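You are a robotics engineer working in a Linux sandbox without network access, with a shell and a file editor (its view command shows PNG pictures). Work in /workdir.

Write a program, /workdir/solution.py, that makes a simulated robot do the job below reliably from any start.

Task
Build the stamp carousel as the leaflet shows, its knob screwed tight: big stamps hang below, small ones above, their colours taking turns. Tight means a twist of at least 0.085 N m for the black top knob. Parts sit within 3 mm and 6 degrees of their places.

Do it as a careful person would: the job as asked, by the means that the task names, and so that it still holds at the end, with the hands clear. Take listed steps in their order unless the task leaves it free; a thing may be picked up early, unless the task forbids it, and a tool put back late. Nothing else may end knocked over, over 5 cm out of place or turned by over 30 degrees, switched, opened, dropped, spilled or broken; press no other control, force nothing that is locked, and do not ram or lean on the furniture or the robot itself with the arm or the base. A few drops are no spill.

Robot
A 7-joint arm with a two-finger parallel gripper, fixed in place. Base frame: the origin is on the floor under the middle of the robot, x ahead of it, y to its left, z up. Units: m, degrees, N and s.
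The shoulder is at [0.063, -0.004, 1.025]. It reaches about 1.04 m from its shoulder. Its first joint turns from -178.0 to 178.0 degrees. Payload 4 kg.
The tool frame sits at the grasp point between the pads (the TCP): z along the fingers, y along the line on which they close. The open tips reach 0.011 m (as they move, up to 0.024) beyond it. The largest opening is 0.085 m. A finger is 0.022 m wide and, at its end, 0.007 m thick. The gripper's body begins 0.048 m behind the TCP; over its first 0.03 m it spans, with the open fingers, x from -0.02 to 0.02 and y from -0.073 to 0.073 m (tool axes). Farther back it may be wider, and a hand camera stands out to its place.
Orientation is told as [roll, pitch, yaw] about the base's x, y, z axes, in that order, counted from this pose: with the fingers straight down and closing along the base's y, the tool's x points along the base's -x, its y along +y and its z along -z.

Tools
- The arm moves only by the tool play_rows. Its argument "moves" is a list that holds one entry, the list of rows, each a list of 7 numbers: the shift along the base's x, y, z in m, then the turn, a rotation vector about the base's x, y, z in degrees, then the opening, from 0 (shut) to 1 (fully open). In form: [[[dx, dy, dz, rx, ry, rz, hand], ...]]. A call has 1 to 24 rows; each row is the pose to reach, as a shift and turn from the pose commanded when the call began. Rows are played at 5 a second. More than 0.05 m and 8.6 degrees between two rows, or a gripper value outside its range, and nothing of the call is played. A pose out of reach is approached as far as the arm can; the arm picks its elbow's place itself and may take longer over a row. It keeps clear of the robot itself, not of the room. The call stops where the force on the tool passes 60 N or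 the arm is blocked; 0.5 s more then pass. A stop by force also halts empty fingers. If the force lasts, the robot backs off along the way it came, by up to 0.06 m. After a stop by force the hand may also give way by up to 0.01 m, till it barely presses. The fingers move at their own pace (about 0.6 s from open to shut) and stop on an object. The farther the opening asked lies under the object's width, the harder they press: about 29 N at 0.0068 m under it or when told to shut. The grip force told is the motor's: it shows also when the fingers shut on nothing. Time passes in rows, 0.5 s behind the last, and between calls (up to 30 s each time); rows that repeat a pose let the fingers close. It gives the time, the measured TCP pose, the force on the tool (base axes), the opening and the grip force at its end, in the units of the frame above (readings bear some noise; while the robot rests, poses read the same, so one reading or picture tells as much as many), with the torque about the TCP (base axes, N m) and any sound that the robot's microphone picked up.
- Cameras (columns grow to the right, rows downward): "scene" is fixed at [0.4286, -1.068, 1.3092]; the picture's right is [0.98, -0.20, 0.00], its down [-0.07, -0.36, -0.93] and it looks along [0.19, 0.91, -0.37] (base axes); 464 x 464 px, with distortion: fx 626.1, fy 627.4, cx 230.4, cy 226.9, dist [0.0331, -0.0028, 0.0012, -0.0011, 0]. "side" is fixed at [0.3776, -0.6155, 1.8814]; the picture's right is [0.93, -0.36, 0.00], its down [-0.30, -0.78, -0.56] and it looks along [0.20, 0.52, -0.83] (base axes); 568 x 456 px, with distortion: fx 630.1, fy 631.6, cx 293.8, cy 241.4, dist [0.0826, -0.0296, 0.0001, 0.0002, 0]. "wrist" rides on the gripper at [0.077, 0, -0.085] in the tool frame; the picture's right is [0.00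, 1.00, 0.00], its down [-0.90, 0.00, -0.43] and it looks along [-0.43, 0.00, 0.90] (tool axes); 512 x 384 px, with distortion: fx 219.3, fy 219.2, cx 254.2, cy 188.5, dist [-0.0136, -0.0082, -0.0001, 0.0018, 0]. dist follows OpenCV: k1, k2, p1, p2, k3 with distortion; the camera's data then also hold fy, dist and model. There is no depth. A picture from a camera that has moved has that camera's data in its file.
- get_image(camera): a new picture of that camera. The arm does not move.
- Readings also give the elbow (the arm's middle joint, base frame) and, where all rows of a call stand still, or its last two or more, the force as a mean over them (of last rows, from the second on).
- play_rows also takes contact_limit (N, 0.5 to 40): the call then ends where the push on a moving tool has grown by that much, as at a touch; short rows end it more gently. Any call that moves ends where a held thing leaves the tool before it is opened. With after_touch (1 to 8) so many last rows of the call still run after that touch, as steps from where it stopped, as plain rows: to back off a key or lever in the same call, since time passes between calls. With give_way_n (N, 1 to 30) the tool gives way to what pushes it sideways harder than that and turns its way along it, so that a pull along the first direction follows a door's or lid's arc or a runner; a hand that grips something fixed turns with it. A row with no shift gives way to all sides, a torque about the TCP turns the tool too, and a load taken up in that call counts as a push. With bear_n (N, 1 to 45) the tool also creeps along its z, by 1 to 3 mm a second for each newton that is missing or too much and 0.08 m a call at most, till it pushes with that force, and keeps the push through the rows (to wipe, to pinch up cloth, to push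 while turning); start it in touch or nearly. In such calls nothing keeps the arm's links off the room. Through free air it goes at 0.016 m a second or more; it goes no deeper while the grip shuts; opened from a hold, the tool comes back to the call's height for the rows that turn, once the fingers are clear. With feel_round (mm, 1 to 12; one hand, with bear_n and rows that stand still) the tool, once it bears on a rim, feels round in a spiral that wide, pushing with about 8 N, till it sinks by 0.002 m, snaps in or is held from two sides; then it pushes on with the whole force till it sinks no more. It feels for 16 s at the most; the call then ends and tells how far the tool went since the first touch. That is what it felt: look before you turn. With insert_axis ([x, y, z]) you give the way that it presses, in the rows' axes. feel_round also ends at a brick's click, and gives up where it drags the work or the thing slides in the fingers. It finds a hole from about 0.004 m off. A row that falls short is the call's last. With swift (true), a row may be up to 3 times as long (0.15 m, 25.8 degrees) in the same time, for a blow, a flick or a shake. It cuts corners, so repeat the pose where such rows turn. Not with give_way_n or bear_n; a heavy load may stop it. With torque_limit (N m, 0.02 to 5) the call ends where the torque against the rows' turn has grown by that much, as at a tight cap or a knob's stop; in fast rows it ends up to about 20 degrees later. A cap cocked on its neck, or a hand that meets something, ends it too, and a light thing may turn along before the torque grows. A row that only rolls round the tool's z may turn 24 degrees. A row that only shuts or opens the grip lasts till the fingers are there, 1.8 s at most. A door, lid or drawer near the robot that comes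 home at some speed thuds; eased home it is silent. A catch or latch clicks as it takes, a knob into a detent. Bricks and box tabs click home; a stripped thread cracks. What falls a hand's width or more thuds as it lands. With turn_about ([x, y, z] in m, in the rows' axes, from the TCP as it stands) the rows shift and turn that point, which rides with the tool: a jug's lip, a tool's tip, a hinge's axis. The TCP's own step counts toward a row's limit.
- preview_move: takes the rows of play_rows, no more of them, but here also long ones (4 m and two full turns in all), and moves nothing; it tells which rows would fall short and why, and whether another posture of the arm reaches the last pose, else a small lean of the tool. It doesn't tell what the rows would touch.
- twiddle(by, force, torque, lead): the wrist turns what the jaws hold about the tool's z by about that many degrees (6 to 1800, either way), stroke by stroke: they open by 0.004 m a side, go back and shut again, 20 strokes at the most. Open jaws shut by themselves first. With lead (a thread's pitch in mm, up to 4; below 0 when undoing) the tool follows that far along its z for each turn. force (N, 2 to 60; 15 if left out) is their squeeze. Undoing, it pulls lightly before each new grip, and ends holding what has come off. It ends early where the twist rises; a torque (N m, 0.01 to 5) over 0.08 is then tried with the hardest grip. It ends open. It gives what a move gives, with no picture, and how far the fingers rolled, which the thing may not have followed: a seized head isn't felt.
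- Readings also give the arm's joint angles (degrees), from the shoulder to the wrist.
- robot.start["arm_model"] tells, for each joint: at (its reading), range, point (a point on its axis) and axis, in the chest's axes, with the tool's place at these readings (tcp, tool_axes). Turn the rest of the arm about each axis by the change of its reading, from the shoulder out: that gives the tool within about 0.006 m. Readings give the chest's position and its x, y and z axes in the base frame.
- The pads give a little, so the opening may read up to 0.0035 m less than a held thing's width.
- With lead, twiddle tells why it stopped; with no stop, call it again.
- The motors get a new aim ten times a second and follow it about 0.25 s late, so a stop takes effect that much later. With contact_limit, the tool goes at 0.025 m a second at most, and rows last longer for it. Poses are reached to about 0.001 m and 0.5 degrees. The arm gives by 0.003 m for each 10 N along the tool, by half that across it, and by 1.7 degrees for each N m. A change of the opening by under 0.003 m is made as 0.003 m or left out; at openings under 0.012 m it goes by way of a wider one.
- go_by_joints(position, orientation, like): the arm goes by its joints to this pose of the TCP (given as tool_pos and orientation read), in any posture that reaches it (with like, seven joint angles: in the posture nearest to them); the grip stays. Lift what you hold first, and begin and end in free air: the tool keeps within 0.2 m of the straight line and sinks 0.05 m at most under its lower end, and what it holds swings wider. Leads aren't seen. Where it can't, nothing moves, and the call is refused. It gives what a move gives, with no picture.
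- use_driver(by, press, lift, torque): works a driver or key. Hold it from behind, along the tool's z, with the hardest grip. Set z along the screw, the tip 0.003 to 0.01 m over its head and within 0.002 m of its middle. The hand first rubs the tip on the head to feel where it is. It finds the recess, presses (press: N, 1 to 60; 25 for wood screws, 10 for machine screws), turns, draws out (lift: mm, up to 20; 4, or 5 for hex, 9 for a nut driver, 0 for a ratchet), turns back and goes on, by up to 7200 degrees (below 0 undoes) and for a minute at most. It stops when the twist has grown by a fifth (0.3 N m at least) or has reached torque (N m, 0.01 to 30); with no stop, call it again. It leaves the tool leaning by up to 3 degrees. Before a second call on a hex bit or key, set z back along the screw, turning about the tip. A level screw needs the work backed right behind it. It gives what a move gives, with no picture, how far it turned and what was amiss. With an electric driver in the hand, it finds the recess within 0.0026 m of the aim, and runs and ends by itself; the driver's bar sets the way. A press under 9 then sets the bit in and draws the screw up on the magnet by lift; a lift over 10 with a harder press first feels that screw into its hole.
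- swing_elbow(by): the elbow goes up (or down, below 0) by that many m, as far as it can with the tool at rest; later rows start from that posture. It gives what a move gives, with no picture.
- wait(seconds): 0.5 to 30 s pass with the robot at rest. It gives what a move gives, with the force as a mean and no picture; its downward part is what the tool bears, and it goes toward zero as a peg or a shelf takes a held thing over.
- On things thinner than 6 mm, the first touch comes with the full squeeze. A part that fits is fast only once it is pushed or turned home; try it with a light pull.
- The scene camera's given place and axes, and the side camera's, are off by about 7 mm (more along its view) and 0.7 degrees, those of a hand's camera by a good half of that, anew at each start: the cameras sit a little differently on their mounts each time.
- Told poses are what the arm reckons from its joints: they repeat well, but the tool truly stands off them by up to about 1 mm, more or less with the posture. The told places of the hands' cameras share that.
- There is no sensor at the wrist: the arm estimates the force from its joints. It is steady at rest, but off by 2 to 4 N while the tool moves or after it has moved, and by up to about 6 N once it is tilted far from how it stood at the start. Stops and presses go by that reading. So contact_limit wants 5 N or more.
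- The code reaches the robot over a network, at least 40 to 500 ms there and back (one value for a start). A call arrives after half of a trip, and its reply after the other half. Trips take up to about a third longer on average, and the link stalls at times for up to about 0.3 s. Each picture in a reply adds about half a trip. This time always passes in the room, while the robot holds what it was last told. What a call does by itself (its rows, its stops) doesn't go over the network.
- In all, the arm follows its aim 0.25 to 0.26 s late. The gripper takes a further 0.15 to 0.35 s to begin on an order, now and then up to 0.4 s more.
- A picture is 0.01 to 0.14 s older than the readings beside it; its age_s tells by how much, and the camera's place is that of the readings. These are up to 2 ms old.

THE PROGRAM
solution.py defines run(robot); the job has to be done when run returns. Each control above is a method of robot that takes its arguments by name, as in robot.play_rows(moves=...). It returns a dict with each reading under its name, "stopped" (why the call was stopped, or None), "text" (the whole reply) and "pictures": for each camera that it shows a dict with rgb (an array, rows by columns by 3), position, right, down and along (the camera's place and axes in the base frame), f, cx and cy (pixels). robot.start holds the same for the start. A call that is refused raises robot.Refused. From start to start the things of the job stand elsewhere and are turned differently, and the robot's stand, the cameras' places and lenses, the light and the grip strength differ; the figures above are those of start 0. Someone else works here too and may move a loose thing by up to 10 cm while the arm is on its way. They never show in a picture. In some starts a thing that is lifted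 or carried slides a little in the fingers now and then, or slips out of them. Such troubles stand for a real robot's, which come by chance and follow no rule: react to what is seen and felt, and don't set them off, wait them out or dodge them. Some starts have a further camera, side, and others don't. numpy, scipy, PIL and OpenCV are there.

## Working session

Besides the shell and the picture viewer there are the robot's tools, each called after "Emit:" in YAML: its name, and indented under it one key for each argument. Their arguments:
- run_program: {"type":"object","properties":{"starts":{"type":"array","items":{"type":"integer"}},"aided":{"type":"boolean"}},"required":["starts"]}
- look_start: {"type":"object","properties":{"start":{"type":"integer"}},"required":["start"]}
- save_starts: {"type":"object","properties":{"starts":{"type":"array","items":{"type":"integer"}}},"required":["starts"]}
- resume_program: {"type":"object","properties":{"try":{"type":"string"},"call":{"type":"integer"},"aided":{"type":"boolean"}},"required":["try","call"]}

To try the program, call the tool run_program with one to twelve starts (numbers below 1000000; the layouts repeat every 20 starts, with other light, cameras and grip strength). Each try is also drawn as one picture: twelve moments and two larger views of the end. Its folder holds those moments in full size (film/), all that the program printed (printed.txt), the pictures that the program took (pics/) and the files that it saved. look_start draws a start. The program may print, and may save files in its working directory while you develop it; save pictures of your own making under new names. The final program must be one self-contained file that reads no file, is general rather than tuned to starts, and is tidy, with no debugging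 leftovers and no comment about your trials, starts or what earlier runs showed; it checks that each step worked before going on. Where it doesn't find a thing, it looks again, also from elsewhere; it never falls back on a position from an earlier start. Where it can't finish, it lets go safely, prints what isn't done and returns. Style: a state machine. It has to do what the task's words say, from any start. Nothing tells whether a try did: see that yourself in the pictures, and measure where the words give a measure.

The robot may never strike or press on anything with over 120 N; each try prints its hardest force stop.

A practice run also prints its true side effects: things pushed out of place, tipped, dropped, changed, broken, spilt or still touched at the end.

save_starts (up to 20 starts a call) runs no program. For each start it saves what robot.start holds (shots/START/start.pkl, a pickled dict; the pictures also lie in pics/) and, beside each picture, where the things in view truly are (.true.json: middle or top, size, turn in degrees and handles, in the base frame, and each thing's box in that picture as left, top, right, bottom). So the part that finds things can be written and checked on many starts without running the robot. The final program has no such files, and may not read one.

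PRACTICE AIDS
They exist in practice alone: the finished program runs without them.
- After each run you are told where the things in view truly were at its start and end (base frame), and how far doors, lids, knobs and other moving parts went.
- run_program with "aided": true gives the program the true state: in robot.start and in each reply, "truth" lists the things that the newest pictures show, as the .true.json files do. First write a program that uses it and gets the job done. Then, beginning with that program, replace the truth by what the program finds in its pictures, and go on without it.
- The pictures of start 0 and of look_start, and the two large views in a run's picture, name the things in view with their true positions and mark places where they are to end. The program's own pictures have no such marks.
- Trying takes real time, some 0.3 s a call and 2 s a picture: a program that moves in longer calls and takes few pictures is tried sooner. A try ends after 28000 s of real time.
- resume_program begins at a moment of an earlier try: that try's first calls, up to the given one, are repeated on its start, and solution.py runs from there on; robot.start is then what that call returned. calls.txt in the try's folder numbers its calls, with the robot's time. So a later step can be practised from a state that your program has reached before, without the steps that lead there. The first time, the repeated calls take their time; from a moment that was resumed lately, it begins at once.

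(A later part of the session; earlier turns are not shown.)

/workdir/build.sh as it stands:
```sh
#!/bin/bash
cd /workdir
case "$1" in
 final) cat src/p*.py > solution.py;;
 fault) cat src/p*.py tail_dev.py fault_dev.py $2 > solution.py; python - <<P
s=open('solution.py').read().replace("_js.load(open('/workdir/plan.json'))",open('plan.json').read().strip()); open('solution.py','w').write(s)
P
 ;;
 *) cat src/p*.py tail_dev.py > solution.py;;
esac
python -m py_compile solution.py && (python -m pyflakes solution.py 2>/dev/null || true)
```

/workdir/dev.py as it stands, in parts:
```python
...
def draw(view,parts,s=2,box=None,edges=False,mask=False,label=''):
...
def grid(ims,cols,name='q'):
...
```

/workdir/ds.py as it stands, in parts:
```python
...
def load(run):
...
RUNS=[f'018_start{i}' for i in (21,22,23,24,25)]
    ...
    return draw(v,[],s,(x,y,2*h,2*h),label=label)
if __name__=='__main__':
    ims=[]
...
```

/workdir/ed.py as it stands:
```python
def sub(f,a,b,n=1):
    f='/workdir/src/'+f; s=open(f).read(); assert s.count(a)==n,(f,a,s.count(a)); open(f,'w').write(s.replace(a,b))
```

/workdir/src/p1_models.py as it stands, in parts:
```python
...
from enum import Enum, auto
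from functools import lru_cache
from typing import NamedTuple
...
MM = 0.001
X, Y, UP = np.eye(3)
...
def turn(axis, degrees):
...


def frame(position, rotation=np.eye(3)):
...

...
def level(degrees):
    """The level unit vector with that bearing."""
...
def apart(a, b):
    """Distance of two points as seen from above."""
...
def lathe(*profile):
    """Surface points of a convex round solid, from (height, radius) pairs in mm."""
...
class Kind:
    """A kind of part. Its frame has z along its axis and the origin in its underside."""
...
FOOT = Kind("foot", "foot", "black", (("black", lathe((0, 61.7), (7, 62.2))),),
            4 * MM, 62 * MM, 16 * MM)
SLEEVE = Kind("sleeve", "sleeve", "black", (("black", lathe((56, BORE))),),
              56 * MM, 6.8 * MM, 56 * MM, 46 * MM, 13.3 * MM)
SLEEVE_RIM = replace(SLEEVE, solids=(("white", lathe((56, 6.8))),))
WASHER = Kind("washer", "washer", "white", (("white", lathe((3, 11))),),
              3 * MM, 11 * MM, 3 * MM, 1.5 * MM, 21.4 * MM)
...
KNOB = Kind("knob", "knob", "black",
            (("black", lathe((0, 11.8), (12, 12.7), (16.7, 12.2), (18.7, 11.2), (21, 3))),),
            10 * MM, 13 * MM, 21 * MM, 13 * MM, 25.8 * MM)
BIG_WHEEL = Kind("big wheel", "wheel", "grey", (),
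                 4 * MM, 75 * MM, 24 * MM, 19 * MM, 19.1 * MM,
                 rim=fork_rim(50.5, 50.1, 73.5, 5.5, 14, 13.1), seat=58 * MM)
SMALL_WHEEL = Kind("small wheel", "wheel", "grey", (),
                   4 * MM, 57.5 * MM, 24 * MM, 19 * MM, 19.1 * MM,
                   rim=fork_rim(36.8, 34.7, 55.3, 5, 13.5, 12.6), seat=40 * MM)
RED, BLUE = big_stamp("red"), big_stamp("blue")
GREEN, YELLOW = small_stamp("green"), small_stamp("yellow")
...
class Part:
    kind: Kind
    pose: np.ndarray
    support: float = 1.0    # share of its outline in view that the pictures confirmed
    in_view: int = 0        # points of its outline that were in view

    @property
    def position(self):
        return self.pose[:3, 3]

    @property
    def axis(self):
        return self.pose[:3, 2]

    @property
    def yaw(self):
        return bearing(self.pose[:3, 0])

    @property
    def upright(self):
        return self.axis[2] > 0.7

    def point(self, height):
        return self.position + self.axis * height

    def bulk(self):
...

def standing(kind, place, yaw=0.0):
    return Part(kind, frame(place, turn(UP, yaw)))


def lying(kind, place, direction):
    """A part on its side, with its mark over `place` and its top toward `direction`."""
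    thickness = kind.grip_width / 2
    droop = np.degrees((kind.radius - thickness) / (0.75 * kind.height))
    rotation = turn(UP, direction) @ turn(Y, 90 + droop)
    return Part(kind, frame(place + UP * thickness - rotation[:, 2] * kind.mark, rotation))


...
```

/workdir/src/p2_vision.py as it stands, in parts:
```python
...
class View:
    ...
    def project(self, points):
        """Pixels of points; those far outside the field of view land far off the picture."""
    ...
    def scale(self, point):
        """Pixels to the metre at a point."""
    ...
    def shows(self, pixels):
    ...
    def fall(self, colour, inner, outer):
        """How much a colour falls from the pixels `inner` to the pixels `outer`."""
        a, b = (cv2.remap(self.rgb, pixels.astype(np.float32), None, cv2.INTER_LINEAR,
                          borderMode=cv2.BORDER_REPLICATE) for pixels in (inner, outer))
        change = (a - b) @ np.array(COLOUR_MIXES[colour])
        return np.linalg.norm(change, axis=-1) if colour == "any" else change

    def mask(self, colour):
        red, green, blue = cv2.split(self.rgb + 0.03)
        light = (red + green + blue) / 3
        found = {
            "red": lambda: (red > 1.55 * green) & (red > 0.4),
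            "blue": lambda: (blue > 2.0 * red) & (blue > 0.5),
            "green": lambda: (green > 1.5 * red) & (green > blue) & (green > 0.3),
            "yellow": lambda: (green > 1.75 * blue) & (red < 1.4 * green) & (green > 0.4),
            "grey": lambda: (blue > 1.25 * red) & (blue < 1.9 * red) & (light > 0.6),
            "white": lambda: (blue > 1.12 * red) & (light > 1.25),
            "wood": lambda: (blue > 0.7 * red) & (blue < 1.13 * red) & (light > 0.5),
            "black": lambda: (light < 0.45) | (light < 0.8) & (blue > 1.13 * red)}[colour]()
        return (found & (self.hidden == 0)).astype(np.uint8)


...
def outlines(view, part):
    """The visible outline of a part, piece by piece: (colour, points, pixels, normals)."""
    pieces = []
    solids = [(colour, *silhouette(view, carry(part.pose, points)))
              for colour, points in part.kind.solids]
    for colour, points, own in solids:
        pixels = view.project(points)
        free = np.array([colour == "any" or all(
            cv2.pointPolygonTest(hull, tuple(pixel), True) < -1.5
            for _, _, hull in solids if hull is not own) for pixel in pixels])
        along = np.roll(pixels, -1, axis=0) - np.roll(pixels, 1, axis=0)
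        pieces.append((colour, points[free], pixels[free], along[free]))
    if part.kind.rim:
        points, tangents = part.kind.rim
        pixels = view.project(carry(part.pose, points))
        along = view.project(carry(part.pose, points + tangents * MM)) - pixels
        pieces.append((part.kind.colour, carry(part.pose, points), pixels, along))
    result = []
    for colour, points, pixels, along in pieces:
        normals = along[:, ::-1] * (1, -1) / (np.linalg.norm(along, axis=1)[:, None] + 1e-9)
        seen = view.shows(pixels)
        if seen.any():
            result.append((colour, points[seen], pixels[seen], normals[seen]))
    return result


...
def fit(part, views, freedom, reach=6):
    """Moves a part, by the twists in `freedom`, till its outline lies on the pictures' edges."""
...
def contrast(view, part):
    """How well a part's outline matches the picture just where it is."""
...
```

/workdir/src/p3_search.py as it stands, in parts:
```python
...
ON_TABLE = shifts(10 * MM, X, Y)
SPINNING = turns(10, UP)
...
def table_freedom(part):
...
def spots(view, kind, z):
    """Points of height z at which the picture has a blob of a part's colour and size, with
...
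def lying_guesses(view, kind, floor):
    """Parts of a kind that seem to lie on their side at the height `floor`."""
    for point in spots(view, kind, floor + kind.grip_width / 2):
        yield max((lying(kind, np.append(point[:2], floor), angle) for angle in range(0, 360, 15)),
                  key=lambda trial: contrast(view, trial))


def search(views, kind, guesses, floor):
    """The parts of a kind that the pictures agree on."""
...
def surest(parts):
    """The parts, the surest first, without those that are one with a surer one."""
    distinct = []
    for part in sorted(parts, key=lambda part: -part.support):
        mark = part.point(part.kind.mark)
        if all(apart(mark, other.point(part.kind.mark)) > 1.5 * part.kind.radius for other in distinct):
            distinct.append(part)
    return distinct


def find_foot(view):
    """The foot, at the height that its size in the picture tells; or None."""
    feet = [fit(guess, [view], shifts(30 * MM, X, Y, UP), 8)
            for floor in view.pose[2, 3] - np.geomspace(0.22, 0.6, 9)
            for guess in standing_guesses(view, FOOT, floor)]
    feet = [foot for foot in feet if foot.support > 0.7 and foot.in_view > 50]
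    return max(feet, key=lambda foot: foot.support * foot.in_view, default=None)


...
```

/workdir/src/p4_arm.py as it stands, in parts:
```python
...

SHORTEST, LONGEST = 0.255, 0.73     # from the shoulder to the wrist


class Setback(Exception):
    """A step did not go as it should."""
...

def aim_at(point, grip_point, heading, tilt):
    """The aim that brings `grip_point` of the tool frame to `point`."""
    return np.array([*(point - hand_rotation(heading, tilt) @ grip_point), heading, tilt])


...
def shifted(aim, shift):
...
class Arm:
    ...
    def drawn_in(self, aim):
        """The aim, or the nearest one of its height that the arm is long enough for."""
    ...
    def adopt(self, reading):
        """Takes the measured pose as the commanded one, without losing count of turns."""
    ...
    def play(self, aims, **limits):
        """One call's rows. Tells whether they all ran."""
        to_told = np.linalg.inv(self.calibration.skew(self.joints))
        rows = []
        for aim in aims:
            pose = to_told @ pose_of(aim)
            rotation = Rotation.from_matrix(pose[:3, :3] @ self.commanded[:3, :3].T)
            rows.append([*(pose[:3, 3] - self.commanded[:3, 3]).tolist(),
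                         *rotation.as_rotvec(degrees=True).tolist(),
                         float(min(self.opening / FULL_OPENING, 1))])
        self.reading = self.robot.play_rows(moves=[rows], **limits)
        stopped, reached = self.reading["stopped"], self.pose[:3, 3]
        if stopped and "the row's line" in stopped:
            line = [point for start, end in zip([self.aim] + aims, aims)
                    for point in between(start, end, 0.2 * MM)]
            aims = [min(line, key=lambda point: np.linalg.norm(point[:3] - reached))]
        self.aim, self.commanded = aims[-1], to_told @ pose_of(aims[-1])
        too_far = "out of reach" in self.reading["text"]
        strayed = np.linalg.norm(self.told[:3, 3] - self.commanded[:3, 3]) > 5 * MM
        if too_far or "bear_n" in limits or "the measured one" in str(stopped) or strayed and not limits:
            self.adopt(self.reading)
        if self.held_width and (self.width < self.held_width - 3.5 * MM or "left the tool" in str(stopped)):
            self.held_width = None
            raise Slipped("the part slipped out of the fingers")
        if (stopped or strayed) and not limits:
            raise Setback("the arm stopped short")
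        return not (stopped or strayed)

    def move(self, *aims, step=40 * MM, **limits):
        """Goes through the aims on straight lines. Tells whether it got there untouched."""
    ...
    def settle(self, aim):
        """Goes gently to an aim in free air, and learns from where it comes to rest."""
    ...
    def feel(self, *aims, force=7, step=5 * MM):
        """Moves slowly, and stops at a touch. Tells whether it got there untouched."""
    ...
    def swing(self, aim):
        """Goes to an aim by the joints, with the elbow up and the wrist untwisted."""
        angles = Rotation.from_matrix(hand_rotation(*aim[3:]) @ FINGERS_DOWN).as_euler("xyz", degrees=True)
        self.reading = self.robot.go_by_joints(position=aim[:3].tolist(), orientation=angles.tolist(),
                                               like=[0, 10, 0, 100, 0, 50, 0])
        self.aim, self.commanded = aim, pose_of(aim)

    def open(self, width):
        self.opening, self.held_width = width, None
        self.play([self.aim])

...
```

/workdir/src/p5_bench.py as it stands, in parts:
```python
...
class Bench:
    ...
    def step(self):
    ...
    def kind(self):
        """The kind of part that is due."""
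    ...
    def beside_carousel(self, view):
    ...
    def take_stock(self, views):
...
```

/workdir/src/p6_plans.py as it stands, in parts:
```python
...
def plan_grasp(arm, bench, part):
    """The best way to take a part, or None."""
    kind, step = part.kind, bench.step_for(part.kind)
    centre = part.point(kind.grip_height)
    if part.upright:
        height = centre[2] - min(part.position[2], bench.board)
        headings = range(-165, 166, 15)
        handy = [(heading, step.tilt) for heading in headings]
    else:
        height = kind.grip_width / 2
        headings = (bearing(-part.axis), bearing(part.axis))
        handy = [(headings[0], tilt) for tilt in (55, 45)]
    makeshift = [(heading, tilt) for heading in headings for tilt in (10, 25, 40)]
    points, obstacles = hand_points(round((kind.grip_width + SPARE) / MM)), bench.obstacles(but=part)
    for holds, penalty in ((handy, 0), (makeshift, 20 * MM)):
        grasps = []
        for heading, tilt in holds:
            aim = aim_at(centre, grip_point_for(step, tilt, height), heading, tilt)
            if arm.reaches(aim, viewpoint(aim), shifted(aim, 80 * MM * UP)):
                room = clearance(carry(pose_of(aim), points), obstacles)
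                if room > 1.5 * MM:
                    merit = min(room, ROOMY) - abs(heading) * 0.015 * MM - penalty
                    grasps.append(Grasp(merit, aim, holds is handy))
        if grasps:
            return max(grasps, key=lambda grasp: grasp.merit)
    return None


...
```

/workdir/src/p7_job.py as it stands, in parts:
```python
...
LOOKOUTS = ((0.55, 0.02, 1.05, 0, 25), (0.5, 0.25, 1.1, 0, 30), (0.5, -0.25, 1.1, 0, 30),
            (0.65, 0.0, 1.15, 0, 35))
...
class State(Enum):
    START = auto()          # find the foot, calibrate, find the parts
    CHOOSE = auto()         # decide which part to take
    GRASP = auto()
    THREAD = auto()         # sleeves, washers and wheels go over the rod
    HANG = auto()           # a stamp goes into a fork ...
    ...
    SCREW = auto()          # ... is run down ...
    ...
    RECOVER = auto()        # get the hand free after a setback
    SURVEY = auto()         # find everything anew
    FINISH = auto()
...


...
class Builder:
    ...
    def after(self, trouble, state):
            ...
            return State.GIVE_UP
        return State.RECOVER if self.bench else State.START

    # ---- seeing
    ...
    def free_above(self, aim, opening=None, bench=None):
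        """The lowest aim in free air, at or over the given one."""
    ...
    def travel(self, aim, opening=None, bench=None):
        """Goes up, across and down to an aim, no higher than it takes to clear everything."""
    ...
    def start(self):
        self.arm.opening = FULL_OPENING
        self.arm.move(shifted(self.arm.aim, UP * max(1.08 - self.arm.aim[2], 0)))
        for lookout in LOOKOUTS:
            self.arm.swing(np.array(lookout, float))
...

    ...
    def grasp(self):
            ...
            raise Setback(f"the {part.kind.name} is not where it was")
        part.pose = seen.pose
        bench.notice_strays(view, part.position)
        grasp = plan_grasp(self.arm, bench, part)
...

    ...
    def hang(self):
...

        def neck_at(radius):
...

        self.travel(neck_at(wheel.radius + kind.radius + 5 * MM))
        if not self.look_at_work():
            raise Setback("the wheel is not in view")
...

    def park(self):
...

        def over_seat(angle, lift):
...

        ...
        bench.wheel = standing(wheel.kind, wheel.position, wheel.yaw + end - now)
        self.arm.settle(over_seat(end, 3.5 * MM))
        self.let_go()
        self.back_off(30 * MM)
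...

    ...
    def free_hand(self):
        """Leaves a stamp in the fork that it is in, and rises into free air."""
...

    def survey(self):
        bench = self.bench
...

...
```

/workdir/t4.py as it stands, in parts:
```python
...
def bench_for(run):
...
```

```bash
cd /workdir && python - <<'E'
from ed import sub
sub('p1_models.py','''WASHER = Kind("washer"''','''LYING_SLEEVE = replace(SLEEVE, colour="steel", solids=(("steel", lathe((0, 6.8), (56, 6.8))),), mark=28 * MM)
WASHER = Kind("washer"''')
sub('p1_models.py','''    def point(self, height):
        return self.position + self.axis * height
''','''    @property
    def look(self):
        """The kind, as it shows in this posture."""
        return self.kind if self.upright else lying_look(self.kind)

    def point(self, height):
        return self.position + self.axis * height
''')
sub('p1_models.py','''def standing(kind, place, yaw=0.0):''','''def lying_look(kind):
    """A standing sleeve mirrors the board and shows little but its bore; a lying one shows whole."""
    return LYING_SLEEVE if kind is SLEEVE else kind


def standing(kind, place, yaw=0.0):''')
sub('p1_models.py','''rotation[:, 2] * kind.mark, rotation))''','''rotation[:, 2] * lying_look(kind).mark, rotation))''')
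sub('p1_models.py','''    thickness = kind.grip_width / 2
    droop = np.degrees((kind.radius - thickness) / (0.75 * kind.height))''','''    thickness = kind.grip_width / 2
    droop = np.degrees((kind.radius - thickness) / (0.75 * kind.height))''')
sub('p2_vision.py','''              for colour, points in part.kind.solids]''','''              for colour, points in part.look.solids]''')
sub('p2_vision.py','''        change = (a - b) @''','''        if colour == "steel":       # of any brightness, but never as warm as the board
            return np.log((a + 0.03) / (b + 0.03)) @ (-2.5, 0, 2.5)
        change = (a - b) @''')
sub('p2_vision.py','''            "white": lambda''','''            "steel": lambda: (blue > 1.2 * red) & (blue < 1.6 * red) & (green < blue),
            "white": lambda''')
sub('p3_search.py','''    for point in spots(view, kind, floor + kind.grip_width / 2):
        yield max((lying(kind, np.append(point[:2], floor), angle) for angle in range(0, 360, 15)),
                  key=lambda trial: contrast(view, trial))
''','''    match = partial(contrast, view)
    for point in spots(view, lying_look(kind), floor + kind.grip_width / 2):
        place = np.append(point[:2], floor)
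        if kind is SLEEVE:      # it has no head: the spot may be anywhere along it
            angle = max(range(90, 270, 10), key=lambda angle: match(lying(kind, place, angle)))
            yield max((lying(kind, place + level(angle) * along * MM, angle) for along in range(-24, 25, 6)), key=match)
        else:
            yield max((lying(kind, place, angle) for angle in range(0, 360, 15)), key=match)
''')
sub('p3_search.py','''        mark = part.point(part.kind.mark)
        if all(apart(mark, other.point(part.kind.mark)) > 1.5 * part.kind.radius for other in distinct):''','''        mark = part.point(part.look.mark)
        if all(apart(mark, other.point(other.look.mark)) > 1.5 * part.kind.radius for other in distinct):''')
sub('p1_models.py','from functools import lru_cache','from functools import lru_cache, partial')
E
cat > t6.py <<'E'
from ds import *
import sys
KINDS=[SLEEVE,WASHER,RED,BLUE,GREEN,YELLOW,KNOB,BIG_WHEEL,SMALL_WHEEL]
def report(run,nv):
    b,V,T=load(run); t0=time.process_time(); b.take_stock(V[:nv]); dt=time.process_time()-t0
    out=[]; used=set()
    for t in T:
        k=KN.get(t['name'])
        if k is None or k is FOOT: continue
        c=np.array(t['centre']); ps=[p for p in b.loose if p.kind is k]
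        p=min(ps,key=lambda p:np.linalg.norm(p.point(k.height/2)-c),default=None)
        e=p and (p.point(k.height/2)-c)*1000
        ok=p is not None and np.linalg.norm(e)<6
        if ok: used.add(p)
        if not ok: out.append(f"MISS {k.name} {t['centre']} tilt {t['tilt']}")
        elif t['tilt']>10 or p.support<.85 or k is WASHER and c[2]<.75: out.append(f"{k.name} tilt {t['tilt']} err {e.round(0)} sup {p.support:.2f}/{p.in_view}")
    for p in b.loose:
        if p not in used: out.append(f"{'' if p.kind is KNOB else 'FALSE '}{p.kind.name} axis {p.axis.round(1)} {(p.point(p.kind.height/2)*1000).round()} sup {p.support:.2f}/{p.in_view}")
    print(run,nv,'views %.1fs'%dt); print('\n'.join('    '+o for o in out))
if __name__=='__main__':
    for run in RUNS: report(run,int(sys.argv[1]))
E
python t6.py 3
```

```text
018_start21 3 views 5.8s
    MISS sleeve [0.643, 0.016, 0.751] tilt 90
    MISS washer [0.58, 0.075, 0.745] tilt 0
    big red stamp tilt 95 err [-1.  1. -0.] sup 0.65/78
    big blue stamp tilt 95 err [ 1.  0. -1.] sup 0.86/100
    MISS sleeve [0.653, 0.025, 0.756] tilt 80
    small green stamp tilt 93 err [-1.  0.  0.] sup 0.83/72
    FALSE sleeve axis [0. 0. 1.] [613. 254. 772.] sup 0.75/24
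    FALSE sleeve axis [0. 0. 1.] [714. 550. 772.] sup 0.67/12
    FALSE small green stamp axis [0. 0. 1.] [ 568. -208.  768.] sup 1.00/36
    FALSE small yellow stamp axis [0. 0. 1.] [ 626. -206.  768.] sup 1.00/38
    FALSE small yellow stamp axis [-1.  -0.2 -0. ] [665.  49. 753.] sup 0.62/26
    knob axis [0. 0. 1.] [638. 197. 755.] sup 0.68/84
018_start22 3 views 6.1s
    MISS sleeve [0.656, -0.011, 0.751] tilt 90
    washer tilt 0 err [-0. -1.  1.] sup 1.00/61
    big red stamp tilt 95 err [-1. -0.  0.] sup 0.88/64
    big blue stamp tilt 95 err [-1. -0. -1.] sup 0.84/100
    MISS sleeve [0.53, 0.049, 0.751] tilt 90
    MISS small green stamp [0.64, 0.054, 0.756] tilt 83
    small yellow stamp tilt 93 err [ 0. -2.  0.] sup 0.81/81
    FALSE sleeve axis [-1.  -0.3 -0. ] [946. 241. 751.] sup 0.75/16
    FALSE sleeve axis [0. 0. 1.] [721. 536. 773.] sup 0.67/12
    FALSE small green stamp axis [0. 0. 1.] [ 562. -218.  769.] sup 1.00/41
    FALSE small green stamp axis [-0.2 -1.  -0. ] [ 560. -234.  744.] sup 0.69/42
    FALSE small yellow stamp axis [0. 0. 1.] [ 562. -156.  769.] sup 1.00/62
    FALSE small yellow stamp axis [0. 0. 1.] [ 620. -217.  769.] sup 0.97/37
    knob axis [-0.3  1.  -0. ] [634.  22. 757.] sup 0.81/80
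018_start23 3 views 6.6s
    MISS sleeve [0.606, 0.044, 0.751] tilt 90
    big red stamp tilt 95 err [-0.  0.  0.] sup 0.73/103
    big blue stamp tilt 92 err [ 1.  1. -1.] sup 0.80/101
    sleeve tilt 90 err [-0. -0. -0.] sup 0.60/102
    washer tilt 0 err [-0. -0.  1.] sup 1.00/60
    FALSE sleeve axis [0. 0. 1.] [685.  57. 772.] sup 0.67/12
    FALSE small green stamp axis [-0.5  0.9 -0. ] [595.   1. 753.] sup 0.77/79
    FALSE small yellow stamp axis [0. 0. 1.] [ 636. -242.  768.] sup 0.97/37
    knob axis [0. 0. 1.] [581. -10. 755.] sup 0.74/69
018_start24 3 views 5.0s
    MISS sleeve [0.657, 0.134, 0.751] tilt 90
    MISS washer [0.604, 0.145, 0.745] tilt 0
    big red stamp tilt 95 err [-0. -0. -1.] sup 0.76/103
    big blue stamp tilt 91 err [-2.  2. -1.] sup 0.84/102
    small green stamp tilt 93 err [-1. -1. -0.] sup 0.88/73
    FALSE sleeve axis [0. 0. 1.] [673. 102. 772.] sup 0.67/12
    FALSE small green stamp axis [0. 0. 1.] [ 564. -190.  768.] sup 1.00/41
    FALSE small yellow stamp axis [0. 0. 1.] [ 623. -189.  768.] sup 1.00/37
    FALSE small yellow stamp axis [-0.1 -1.  -0. ] [ 579. -121.  753.] sup 0.84/82
    knob axis [0. 0. 1.] [589.  63. 755.] sup 1.00/82
018_start25 3 views 5.4s
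    MISS sleeve [0.66, -0.008, 0.751] tilt 90
    MISS washer [0.628, 0.052, 0.745] tilt 0
    big red stamp tilt 95 err [-0.  1. -1.] sup 0.89/90
    big blue stamp tilt 95 err [-0.  2. -1.] sup 0.78/100
    sleeve tilt 0 err [-0. -0. -0.] sup 0.81/36
    FALSE sleeve axis [0. 0. 1.] [575. 307. 763.] sup 0.62/24
    FALSE small yellow stamp axis [0. 0. 1.] [ 562. -135.  768.] sup 1.00/65
    FALSE small yellow stamp axis [-0.9 -0.5 -0. ] [599.  64. 753.] sup 0.61/80
    knob axis [-1.  -0.3 -0. ] [ 665. -100.  757.] sup 0.92/83
```

```bash
cd /workdir && cat > t7.py <<'E'
from ds import *
ims=[]
for run in RUNS[1:]:
    b,V,T=load(run); V=[b.beside_carousel(v) for v in V]
    for t in T:
        if 'sleeve' in t['name'] and t['tilt']>85:
            c=np.array(t['centre'])
            for i,v in enumerate(V[:3]):
                if not v.shows(v.project(c[None]))[0]: continue
                sp=[p for p in spots(v,LYING_SLEEVE,b.board+.0067) if apart(p,c)<.03]
                g=[p for p in lying_guesses(v,SLEEVE,b.board) if apart(p.point(.028),c)<.03]
                f=[fit(p,[v],table_freedom(p)) for p in g]
                print(run,i,len(sp),[f'{np.linalg.norm(p.point(.028)-c)*1000:.0f} {p.support:.2f}/{p.in_view}' for p in f])
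                best=sorted(f,key=lambda p:-p.support)[:1]
                u=v.project(c); h=32; ims.append(draw(v,best,3,(int(np.clip(u[0]-h,0,448)),int(np.clip(u[1]-h,0,320)),2*h,2*h),mask=True,label=f'{run[-2:]}:{i}'))
grid(ims,8)
E
python t7.py
```

```text
018_start22 0 3 ['4 0.62/29', '9 0.66/29', '9 0.66/29']
018_start22 1 3 ['4 0.69/29', '4 0.69/29', '4 0.69/29', '24 0.27/45']
018_start22 2 2 ['10 0.67/33', '10 0.64/33', '24 0.30/46']
018_start22 0 2 ['1 0.57/40', '1 0.57/40']
018_start23 0 4 ['1 0.49/39', '1 0.49/39', '0 0.51/39', '28 0.23/39']
018_start23 1 4 ['2 0.53/45', '2 0.53/45', '2 0.53/45', '27 0.22/45']
018_start23 2 4 ['1 0.42/45', '1 0.40/45', '1 0.42/45', '18 0.33/40', '19 0.29/41']
018_start23 0 2 ['1 0.66/32', '1 0.66/32']
018_start23 1 3 ['2 0.65/37', '2 0.65/37', '2 0.68/37']
018_start23 2 2 ['3 0.62/34', '20 0.31/32']
018_start24 0 4 ['2 0.72/40', '2 0.75/40', '2 0.78/40', '2 0.70/40']
018_start24 1 3 ['2 0.70/46', '2 0.72/46', '2 0.70/46']
018_start24 2 3 ['2 0.49/45', '2 0.38/45', '2 0.51/45']
018_start25 0 6 ['1 0.56/34', '1 0.54/35', '1 0.54/35', '1 0.54/35', '1 0.54/35', '1 0.54/35', '22 0.44/39']
018_start25 1 3 ['2 0.57/37', '1 0.70/40', '2 0.62/37', '2 0.61/38', '22 0.68/44']
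018_start25 2 4 ['2 0.54/37', '2 0.57/37', '2 0.57/37', '1 0.42/36', '22 0.49/45', '23 0.49/45']
```

View /workdir/v/q.png

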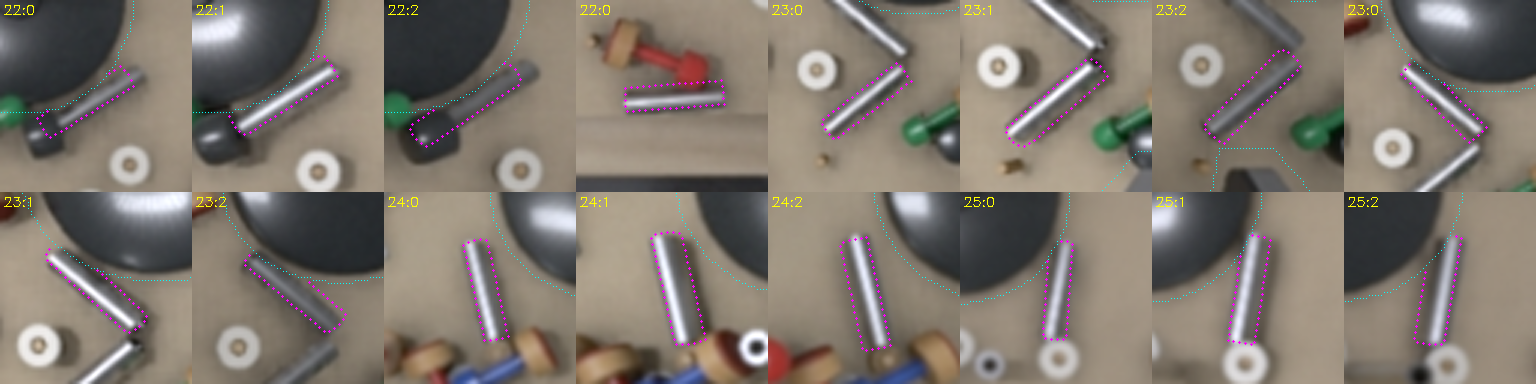

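```bash
cd /workdir && cat > t7.py <<'E'
from ds import *
import dev
D=[load(r) for r in RUNS[1:]]
for r,e in ((6.8,0),(6,0),(5.5,0),(5,0),(4.5,0),(5.5,1),(5,1)):
    dev.LYING_SLEEVE=replace(LYING_SLEEVE,solids=(("steel",lathe((e,r),(56-e,r))),)); out=[]
    for b,V,T in D:
        V=[b.beside_carousel(v) for v in V]
        for t in T:
            if 'sleeve' in t['name'] and t['tilt']>85:
                c=np.array(t['centre']); g=max((lying(SLEEVE,np.append(c[:2],b.board),a) for a in range(0,180,5)),key=lambda p:sum(contrast(v,p) for v in V))
                f=fit(g,V[:3],table_freedom(g),4); s=[fit(g,[v],table_freedom(g),4) for v in V[8:]]
                out.append('%.2f(%s)'%(f.support,' '.join('%.2f'%p.support for p in s if p.in_view>40)))
    print(r,e,*out)
E
python t7.py
```

```text
6.8 0 0.66(0.41 0.84 0.63 0.58) 0.56(0.53 0.43 0.58) 0.49(0.51 0.85 0.49) 0.60(0.56 0.52 0.51) 0.53() 0.50(0.49 0.78)
6 0 0.66(0.54 0.61 0.59 0.52) 0.63(0.54 0.62 0.56) 0.59(0.60 0.62 0.65) 0.79(0.74 0.66 0.81) 0.68() 0.73(0.67 0.96)
5.5 0 0.71(0.75 0.86 0.58 0.74) 0.78(0.55 0.60 0.75) 0.69(0.77 0.73 0.85) 0.85(0.93 0.98 0.96 0.97) 0.71() 0.77(0.68 0.76)
5 0 0.85(0.93 0.88 0.74 0.80) 0.89(0.80 0.83 0.93) 0.80(0.94 1.00 0.94) 0.95(0.96 0.95 0.96 0.94) 0.82() 0.75(0.82 0.63)
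4.5 0 0.87(0.86 0.79 0.72 0.75) 0.94(0.91 0.92 0.88) 0.84(0.87 0.98 0.81) 0.89(0.76 0.87 0.70 0.58) 0.82() 0.72(0.63 0.71)
5.5 1 0.72(0.72 0.85 0.62 0.78) 0.74(0.60 0.55 0.81) 0.69(0.81 0.71 0.83) 0.88(0.90 0.98 0.90 0.96) 0.65() 0.71(0.71 0.76)
5 1 0.89(0.86 0.88 0.80 0.77) 0.87(0.86 0.81 0.94) 0.82(0.90 1.00 0.90) 0.94(0.91 0.95 0.85 0.91) 0.82() 0.70(0.83 0.59)
```

```bash
cd /workdir && python - <<'E'
from ed import sub
sub('p1_models.py','lathe((0, 6.8), (56, 6.8))','lathe((0, 5), (56, 5))')
E
cat > t7.py <<'E'
from ds import *
ims=[]
for run in RUNS:
    b,V,T=load(run); V=[b.beside_carousel(v) for v in V]
    for t in T:
        if 'washer' in t['name'] and t['centre'][2]<.75:
            c=np.array(t['centre'])
            for i,v in enumerate(V[:3]):
                if not v.shows(v.project(c[None]))[0]: continue
                sp=[p for p in spots(v,WASHER,b.board+.003) if apart(p,c)<.01]
                f=fit(standing(WASHER,np.append(c[:2],b.board)),[v],ON_TABLE)
                ring=v.project(c+lathe((1.5,8))); rgb=cv2.remap(v.rgb,ring[None].astype('f4'),None,cv2.INTER_LINEAR)[0]
                out=v.project(c+lathe((0,18))); w=cv2.remap(v.rgb,out[None].astype('f4'),None,cv2.INTER_LINEAR)[0]
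                print(run,i,len(sp),f'{f.support:.2f}/{f.in_view}',np.median(rgb,0),np.median(w,0))
                u=v.project(c); h=24; ims.append(draw(v,[f],4,(int(np.clip(u[0]-h,0,448)),int(np.clip(u[1]-h,0,320)),2*h,2*h),mask=True,label=f'{run[-2:]}:{i}'))
grid(ims,7)
E
python t7.py
```

```text
018_start21 0 0 1.00/19 [1.2  1.32 1.52] [0.82 0.88 0.83]
018_start21 1 0 1.00/21 [1.33 1.47 1.71] [0.89 0.9  0.9 ]
018_start21 2 0 0.78/18 [0.99 1.09 1.23] [0.71 0.71 0.69]
018_start22 0 1 1.00/19 [1.28 1.4  1.61] [0.93 0.93 0.93]
018_start22 1 1 1.00/21 [1.43 1.58 1.84] [0.99 0.99 1.  ]
018_start22 2 0 1.00/21 [1.06 1.15 1.32] [0.83 0.82 0.83]
018_start23 0 0 1.00/19 [1.05 1.15 1.31] [0.86 0.86 0.86]
018_start23 1 1 1.00/21 [1.29 1.41 1.62] [0.95 0.95 0.95]
018_start23 2 0 1.00/20 [0.97 1.07 1.23] [0.8 0.8 0.8]
018_start24 0 0 0.53/19 [0.36 0.5  0.99] [0.64 0.46 0.53]
018_start24 1 0 0.67/21 [0.28 0.41 0.93] [0.39 0.32 0.38]
018_start24 2 0 0.45/22 [0.57 0.38 0.67] [0.53 0.48 0.58]
018_start25 0 0 1.00/19 [1.12 1.23 1.44] [0.82 0.85 0.87]
018_start25 1 0 0.81/21 [1.23 1.35 1.61] [0.89 0.89 0.92]
018_start25 2 0 0.95/21 [1.02 1.11 1.27] [0.75 0.72 0.71]
```

View /workdir/v/q.png

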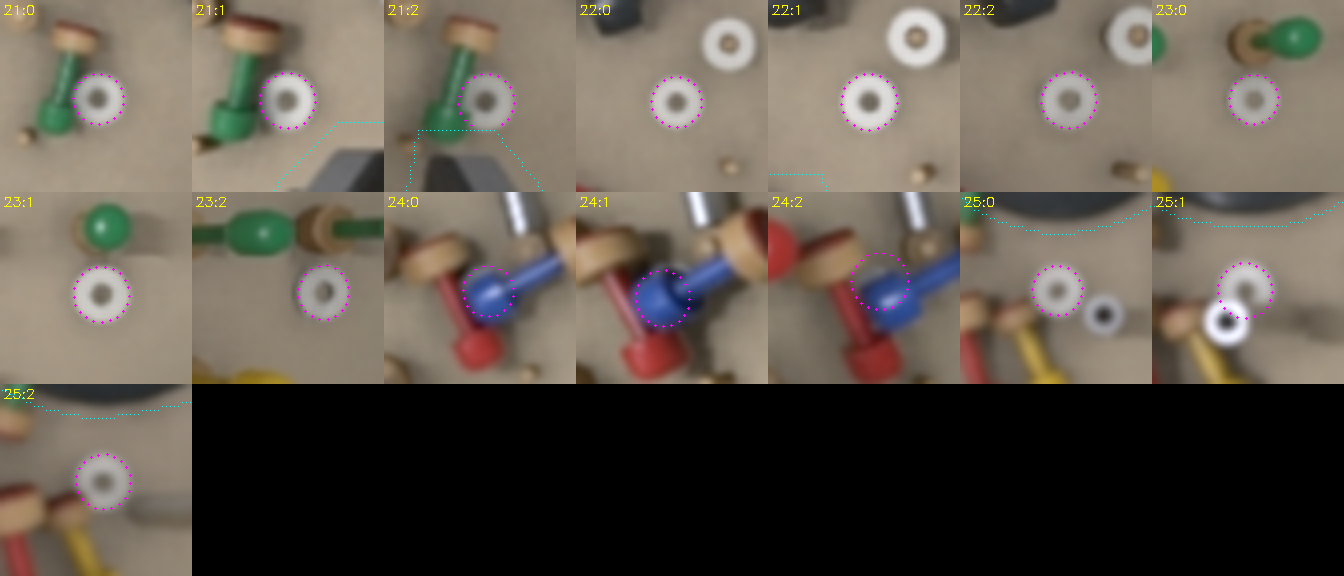

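```bash
cd /workdir && python - <<'E'
from ed import sub
sub('p2_vision.py','''(blue > 1.12 * red) & (light > 1.25)''','''(blue > 1.12 * red) & (blue < 1.4 * red) & (light > 0.9)''')
E
python t7.py | cut -c1-30 | paste - - -; cat > t8.py <<'E'
from ds import *
b,V,T=load(RUNS[0]); v=b.beside_carousel(V[1]); c=np.array([0.58, 0.075, 0.745]); u=v.project(c).round().astype(int)
for r in v.mask('white')[u[1]-10:u[1]+11,u[0]-12:u[0]+13]: print(''.join('.#'[x] for x in r))
print(v.scale(c)*.011)
E
python t8.py
```

```text
018_start21 0 1 1.00/19 [1.2  	018_start21 1 1 1.00/21 [1.33 	018_start21 2 0 0.78/18 [0.99 
018_start22 0 1 1.00/19 [1.28 	018_start22 1 1 1.00/21 [1.43 	018_start22 2 1 1.00/21 [1.06 
018_start23 0 1 1.00/19 [1.05 	018_start23 1 1 1.00/21 [1.29 	018_start23 2 1 1.00/20 [0.97 
018_start24 0 0 0.53/19 [0.36 	018_start24 1 0 0.67/21 [0.28 	018_start24 2 0 0.45/22 [0.57 
018_start25 0 1 1.00/19 [1.12 	018_start25 1 1 0.81/21 [1.23 	018_start25 2 1 0.95/21 [1.02 
.........................
.........................
.........................
..........#####..........
........#########........
.......###########.......
.......###########.......
.......############......
.......###...######......
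.......###....#####......
.......##.....#####......
.......###...######......
.......############......
.......###########.......
........##########.......
........#########........
.........#######.........
..........####...........
.........................
.........................
.........................
6.9952903207961965
```

```bash
cd /workdir && cat > t7.py <<'E'
from ds import *
def flipped(kind,place): return Part(kind,frame(place+UP*kind.height,turn(X,180)))
ims=[]
G={21:(0.617,-0.006),22:(.634,.022),23:(.581,-.010),24:(.589,.063),25:(.665,-.1)}
for run in RUNS:
    b,V,T=load(run); V=[b.beside_carousel(v) for v in V]; c=np.array([*G[int(run[-2:])],b.board])
    vs=[(i,v) for i,v in enumerate(V) if v.shows(v.project(c[None]+UP*.01))[0]]
    vs=sorted(vs,key=lambda e:-e[1].scale(c))[:6]
    W=[v for i,v in vs]
    up=fit(standing(KNOB,c),W,ON_TABLE,8); dn=fit(flipped(KNOB,c),W,ON_TABLE,8)
    ly=max((fit(lying(KNOB,c,a),W,ON_TABLE+SPINNING,8) for a in range(0,360,30)),key=lambda p:p.support)
    print(run,'up %.2f down %.2f lying %.2f'%(up.support,dn.support,ly.support),ly.axis,up.position*1000)
    best=max((up,dn,ly),key=lambda p:p.support)
    for i,v in vs:
        u=v.project(c+UP*.01); h=24; ims.append(draw(v,[best][:len(ims)%2],4,(int(np.clip(u[0]-h,0,448)),int(np.clip(u[1]-h,0,320)),2*h,2*h),label=f'{run[-2:]}:{i}'))
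    while len(ims)%6: ims.append(ims[0]*0)
grid(ims,6)
E
python t7.py
```

```text
018_start21 up 0.54 down 0.64 lying 0.60 [-0.13 -0.99 -0.01] [620.78   3.75 744.24]
018_start22 up 0.32 down 0.35 lying 0.69 [-0.35  0.94 -0.01] [633.53  21.43 744.59]
018_start23 up 0.77 down 0.69 lying 0.55 [-0.27 -0.96 -0.01] [581.71  -9.91 744.34]
018_start24 up 1.00 down 0.89 lying 0.74 [-1.   -0.02 -0.01] [588.64  63.27 744.1 ]
018_start25 up 0.45 down 0.58 lying 0.87 [-0.96 -0.29 -0.01] [ 665.53 -100.97  743.94]
```

View /workdir/v/q.png

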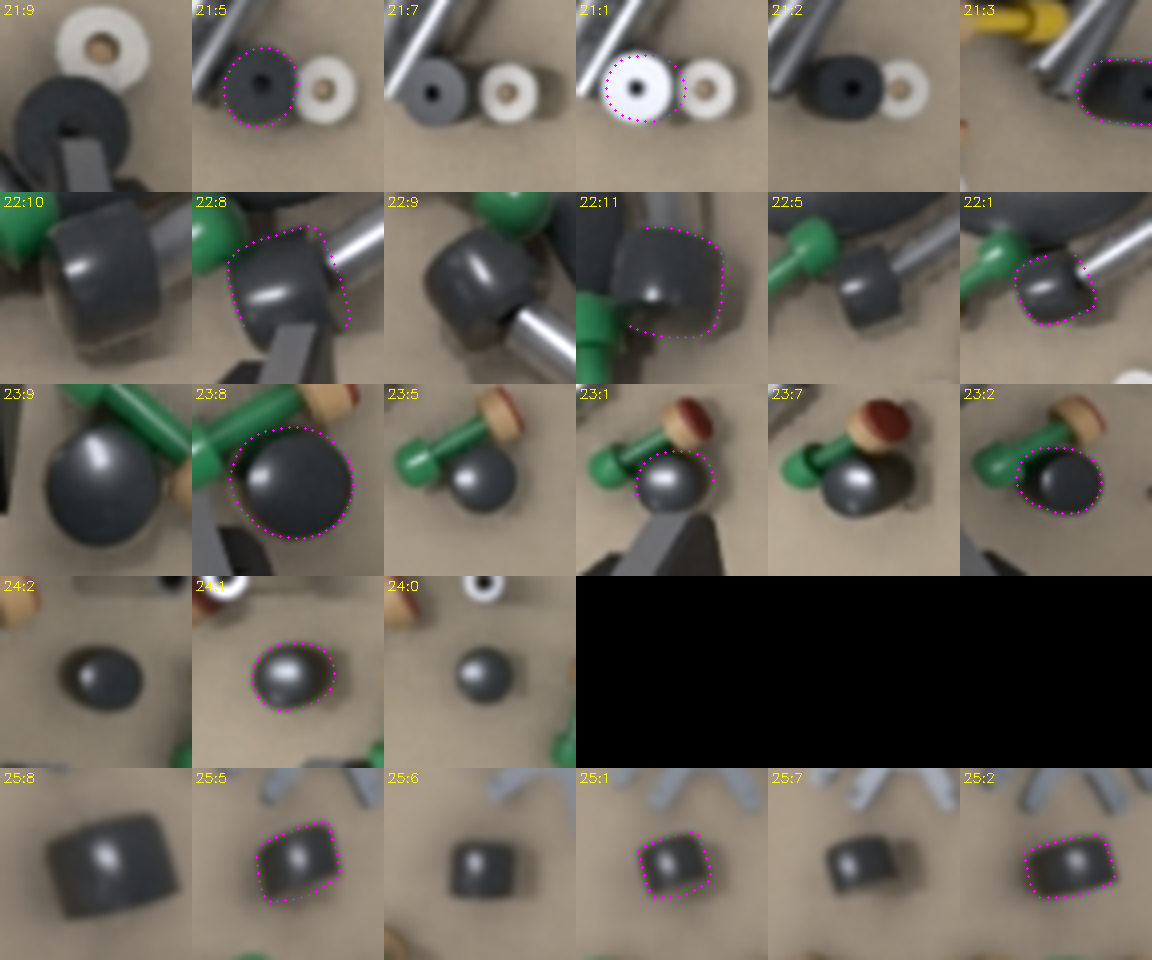

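```bash
cd /workdir && cat > t7.py <<'E'
from ds import *
def score(view,top):
    best=-9
    for c in top+np.array([(x,y,0) for x in (-1.5,0,1.5) for y in (-1.5,0,1.5)])*MM:
        ring=view.project(c+lathe((0,6))); mid=view.project(np.tile(c,(len(ring),1)))
        if not view.shows(np.vstack([ring,mid])).all(): continue
        best=max(best,np.percentile(view.fall('black',mid[None],ring[None]),15))
    return best
G={21:(0.6208,0.0037),23:(.5817,-.0099),24:(.5886,.0633)}
for run in RUNS:
    if int(run[-2:]) not in G: continue
    b,V,T=load(run); c=np.array([*G[int(run[-2:])],b.board+.021])
    print(run,np.array([s for s in (score(v,c) for v in V) if s>-9]))
for run in ['016_start5','016_start7','016_start8','016_start9','017_start0','017_start8','017_start20','017_start28']:
    P,b=bench_for(run); L=open(f'runs/{run}/trace.txt').read()
    m=re.search(r'knob \[(\d+), (-?\d+)',L); c=np.array([int(m[1])*MM,int(m[2])*MM,b.board+.021])
    ks=list(range(1,len(P)-4,3))+[int(x) for x in re.findall(r'pic (\d+) call \d+\n\s+fit grasp knob',L)]
    s=np.array([s for s in (score(mk(P[k],b.tint,b.cal),c) for k in ks) if s>-9]); print(run,np.sort(s)[-4:],s[-1].round(2))
E
python t7.py
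```

```text
018_start21 [0.21 2.15 0.24 0.22 0.26 0.28 0.73 0.17]
018_start23 [-0.09 -0.01 -0.   -0.01 -0.09 -0.08 -0.03 -0.11]
018_start24 [-0.17 -0.27  0.01]
016_start5 [0.01 0.02 0.02 0.04] -0.32
016_start7 [-0.06 -0.02 -0.01 -0.01] -0.08
016_start8 [-0.01  0.    0.    0.01] -0.12
016_start9 [-0.01 -0.01  0.02  0.03] -0.01
017_start0 [-0.   -0.    0.02  0.03] -0.01
017_start8 [-0.04 -0.01 -0.01  0.01] -0.08
017_start20 [-0.04 -0.01 -0.01  0.03] -0.07
017_start28 [-0.03 -0.02 -0.01  0.03] -0.03
```

```bash
cd /workdir && python - <<'E'
from ed import sub
sub('p1_models.py','''def lying(kind, place, direction):''','''def upturned(part):
    return Part(part.kind, part.pose @ frame(UP * part.kind.height, turn(X, 180)))


def lying(kind, place, direction):''')
sub('p3_search.py','''def find_foot(view):''','''def shows_hole(view, knob):
    """Whether a knob that seems to stand upright has a dark hole in its upper face."""
    for x, y in itertools.product((-1.5 * MM, 0, 1.5 * MM), repeat=2):
        middle, ring = (view.project(knob.point(KNOB.height) + (x, y, 0) + lathe((0, r))) for r in (0, 6))
        if np.percentile(view.fall("black", middle[None], ring[None]), 15) > 0.1:
            return True
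    return False


def find_foot(view):''')
sub('p6_plans.py','''    if part.upright:
        height = centre[2] - min(part.position[2], bench.board)
        headings = range(-165, 166, 15)
        handy = [(heading, step.tilt) for heading in headings]
''','''    if abs(part.axis[2]) > 0.7:
        height = centre[2] - min(part.position[2], part.point(kind.height)[2], bench.board)
        headings = range(-165, 166, 15)
        handy = [(heading, step.tilt if part.upright else 55) for heading in headings]
''')
sub('p7_job.py','''        part.pose = seen.pose
        bench.notice''','''        on_head = part.kind is KNOB and seen.upright and shows_hole(view, seen)
        part.pose = (upturned(seen) if on_head else seen).pose
        bench.notice''')
# unwinding
sub('p4_arm.py','''def aim_at(point''','''class OutOfReach(Setback):
    """A joint has come to its end."""


def aim_at(point''')
sub('p4_arm.py','''        if (stopped or strayed) and not limits:''','''        if too_far and strayed:
            raise OutOfReach("a joint has come to its end")
        if (stopped or strayed) and not limits:''')
sub('p4_arm.py','''        """Goes to an aim by the joints, with the elbow up and the wrist untwisted."""
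''','''        """Rises well over everything, and goes to an aim by the joints, so that the elbow is
        up and the wrist untwisted."""
        with suppress(OutOfReach):
            self.move(self.drawn_in(shifted(self.aim, UP * max(SWING_HEIGHT - self.aim[2], 0))))
''')
sub('p4_arm.py','''    def open(self, width):''','''    def raise_elbow(self):
        self.adopt(self.robot.swing_elbow(by=0.3))

    def open(self, width):''')
sub('p4_arm.py','''to the wrist

''','''to the wrist
SWING_HEIGHT = 1.08

''')
sub('p7_job.py','''        self.arm.move(shifted(self.arm.aim, UP * max(1.08 - self.arm.aim[2], 0)))
''','')
sub('p7_job.py','''    SURVEY = auto()  ''','''    UNWIND = auto()         # the same, and get the joints away from their ends
    SURVEY = auto()  ''')
sub('p7_job.py','''        return State.RECOVER if self.bench else State.START
''','''        if not self.bench:
            return State.START
        return State.UNWIND if isinstance(trouble, OutOfReach) else State.RECOVER
''')
sub('p7_job.py','''    def survey(self):''','''    def unwind(self):
        self.arm.raise_elbow()
        self.free_hand()
        self.arm.swing(np.array(LOOKOUTS[0], float))
        return State.SURVEY

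    def survey(self):''')
sub('p7_job.py','''        self.arm.settle(over_seat(end, 3.5 * MM))
''','''        self.arm.feel(over_seat(end, 3.5 * MM), over_seat(end, 3.5 * MM), force=5, step=2.5 * MM)
''')
sub('p7_job.py','''        self.travel(neck_at(wheel.radius + kind.radius + 5 * MM))
        if not''','''        self.travel(self.free_above(neck_at(BIG_WHEEL.radius + 35 * MM)))    # not over the wheels
        self.travel(neck_at(wheel.radius + kind.radius + 5 * MM))
        if not''')
E
echo '{"p":{"0":0.6,"1":0.6,"2":0.3,"3":0.3,"4":0.6,"5":0.6,"6":0.3,"7":0.3,"8":0.7},"topple":0.5,"max":1}' > plan.json; ./build.sh fault
```

```text
(no output)
```

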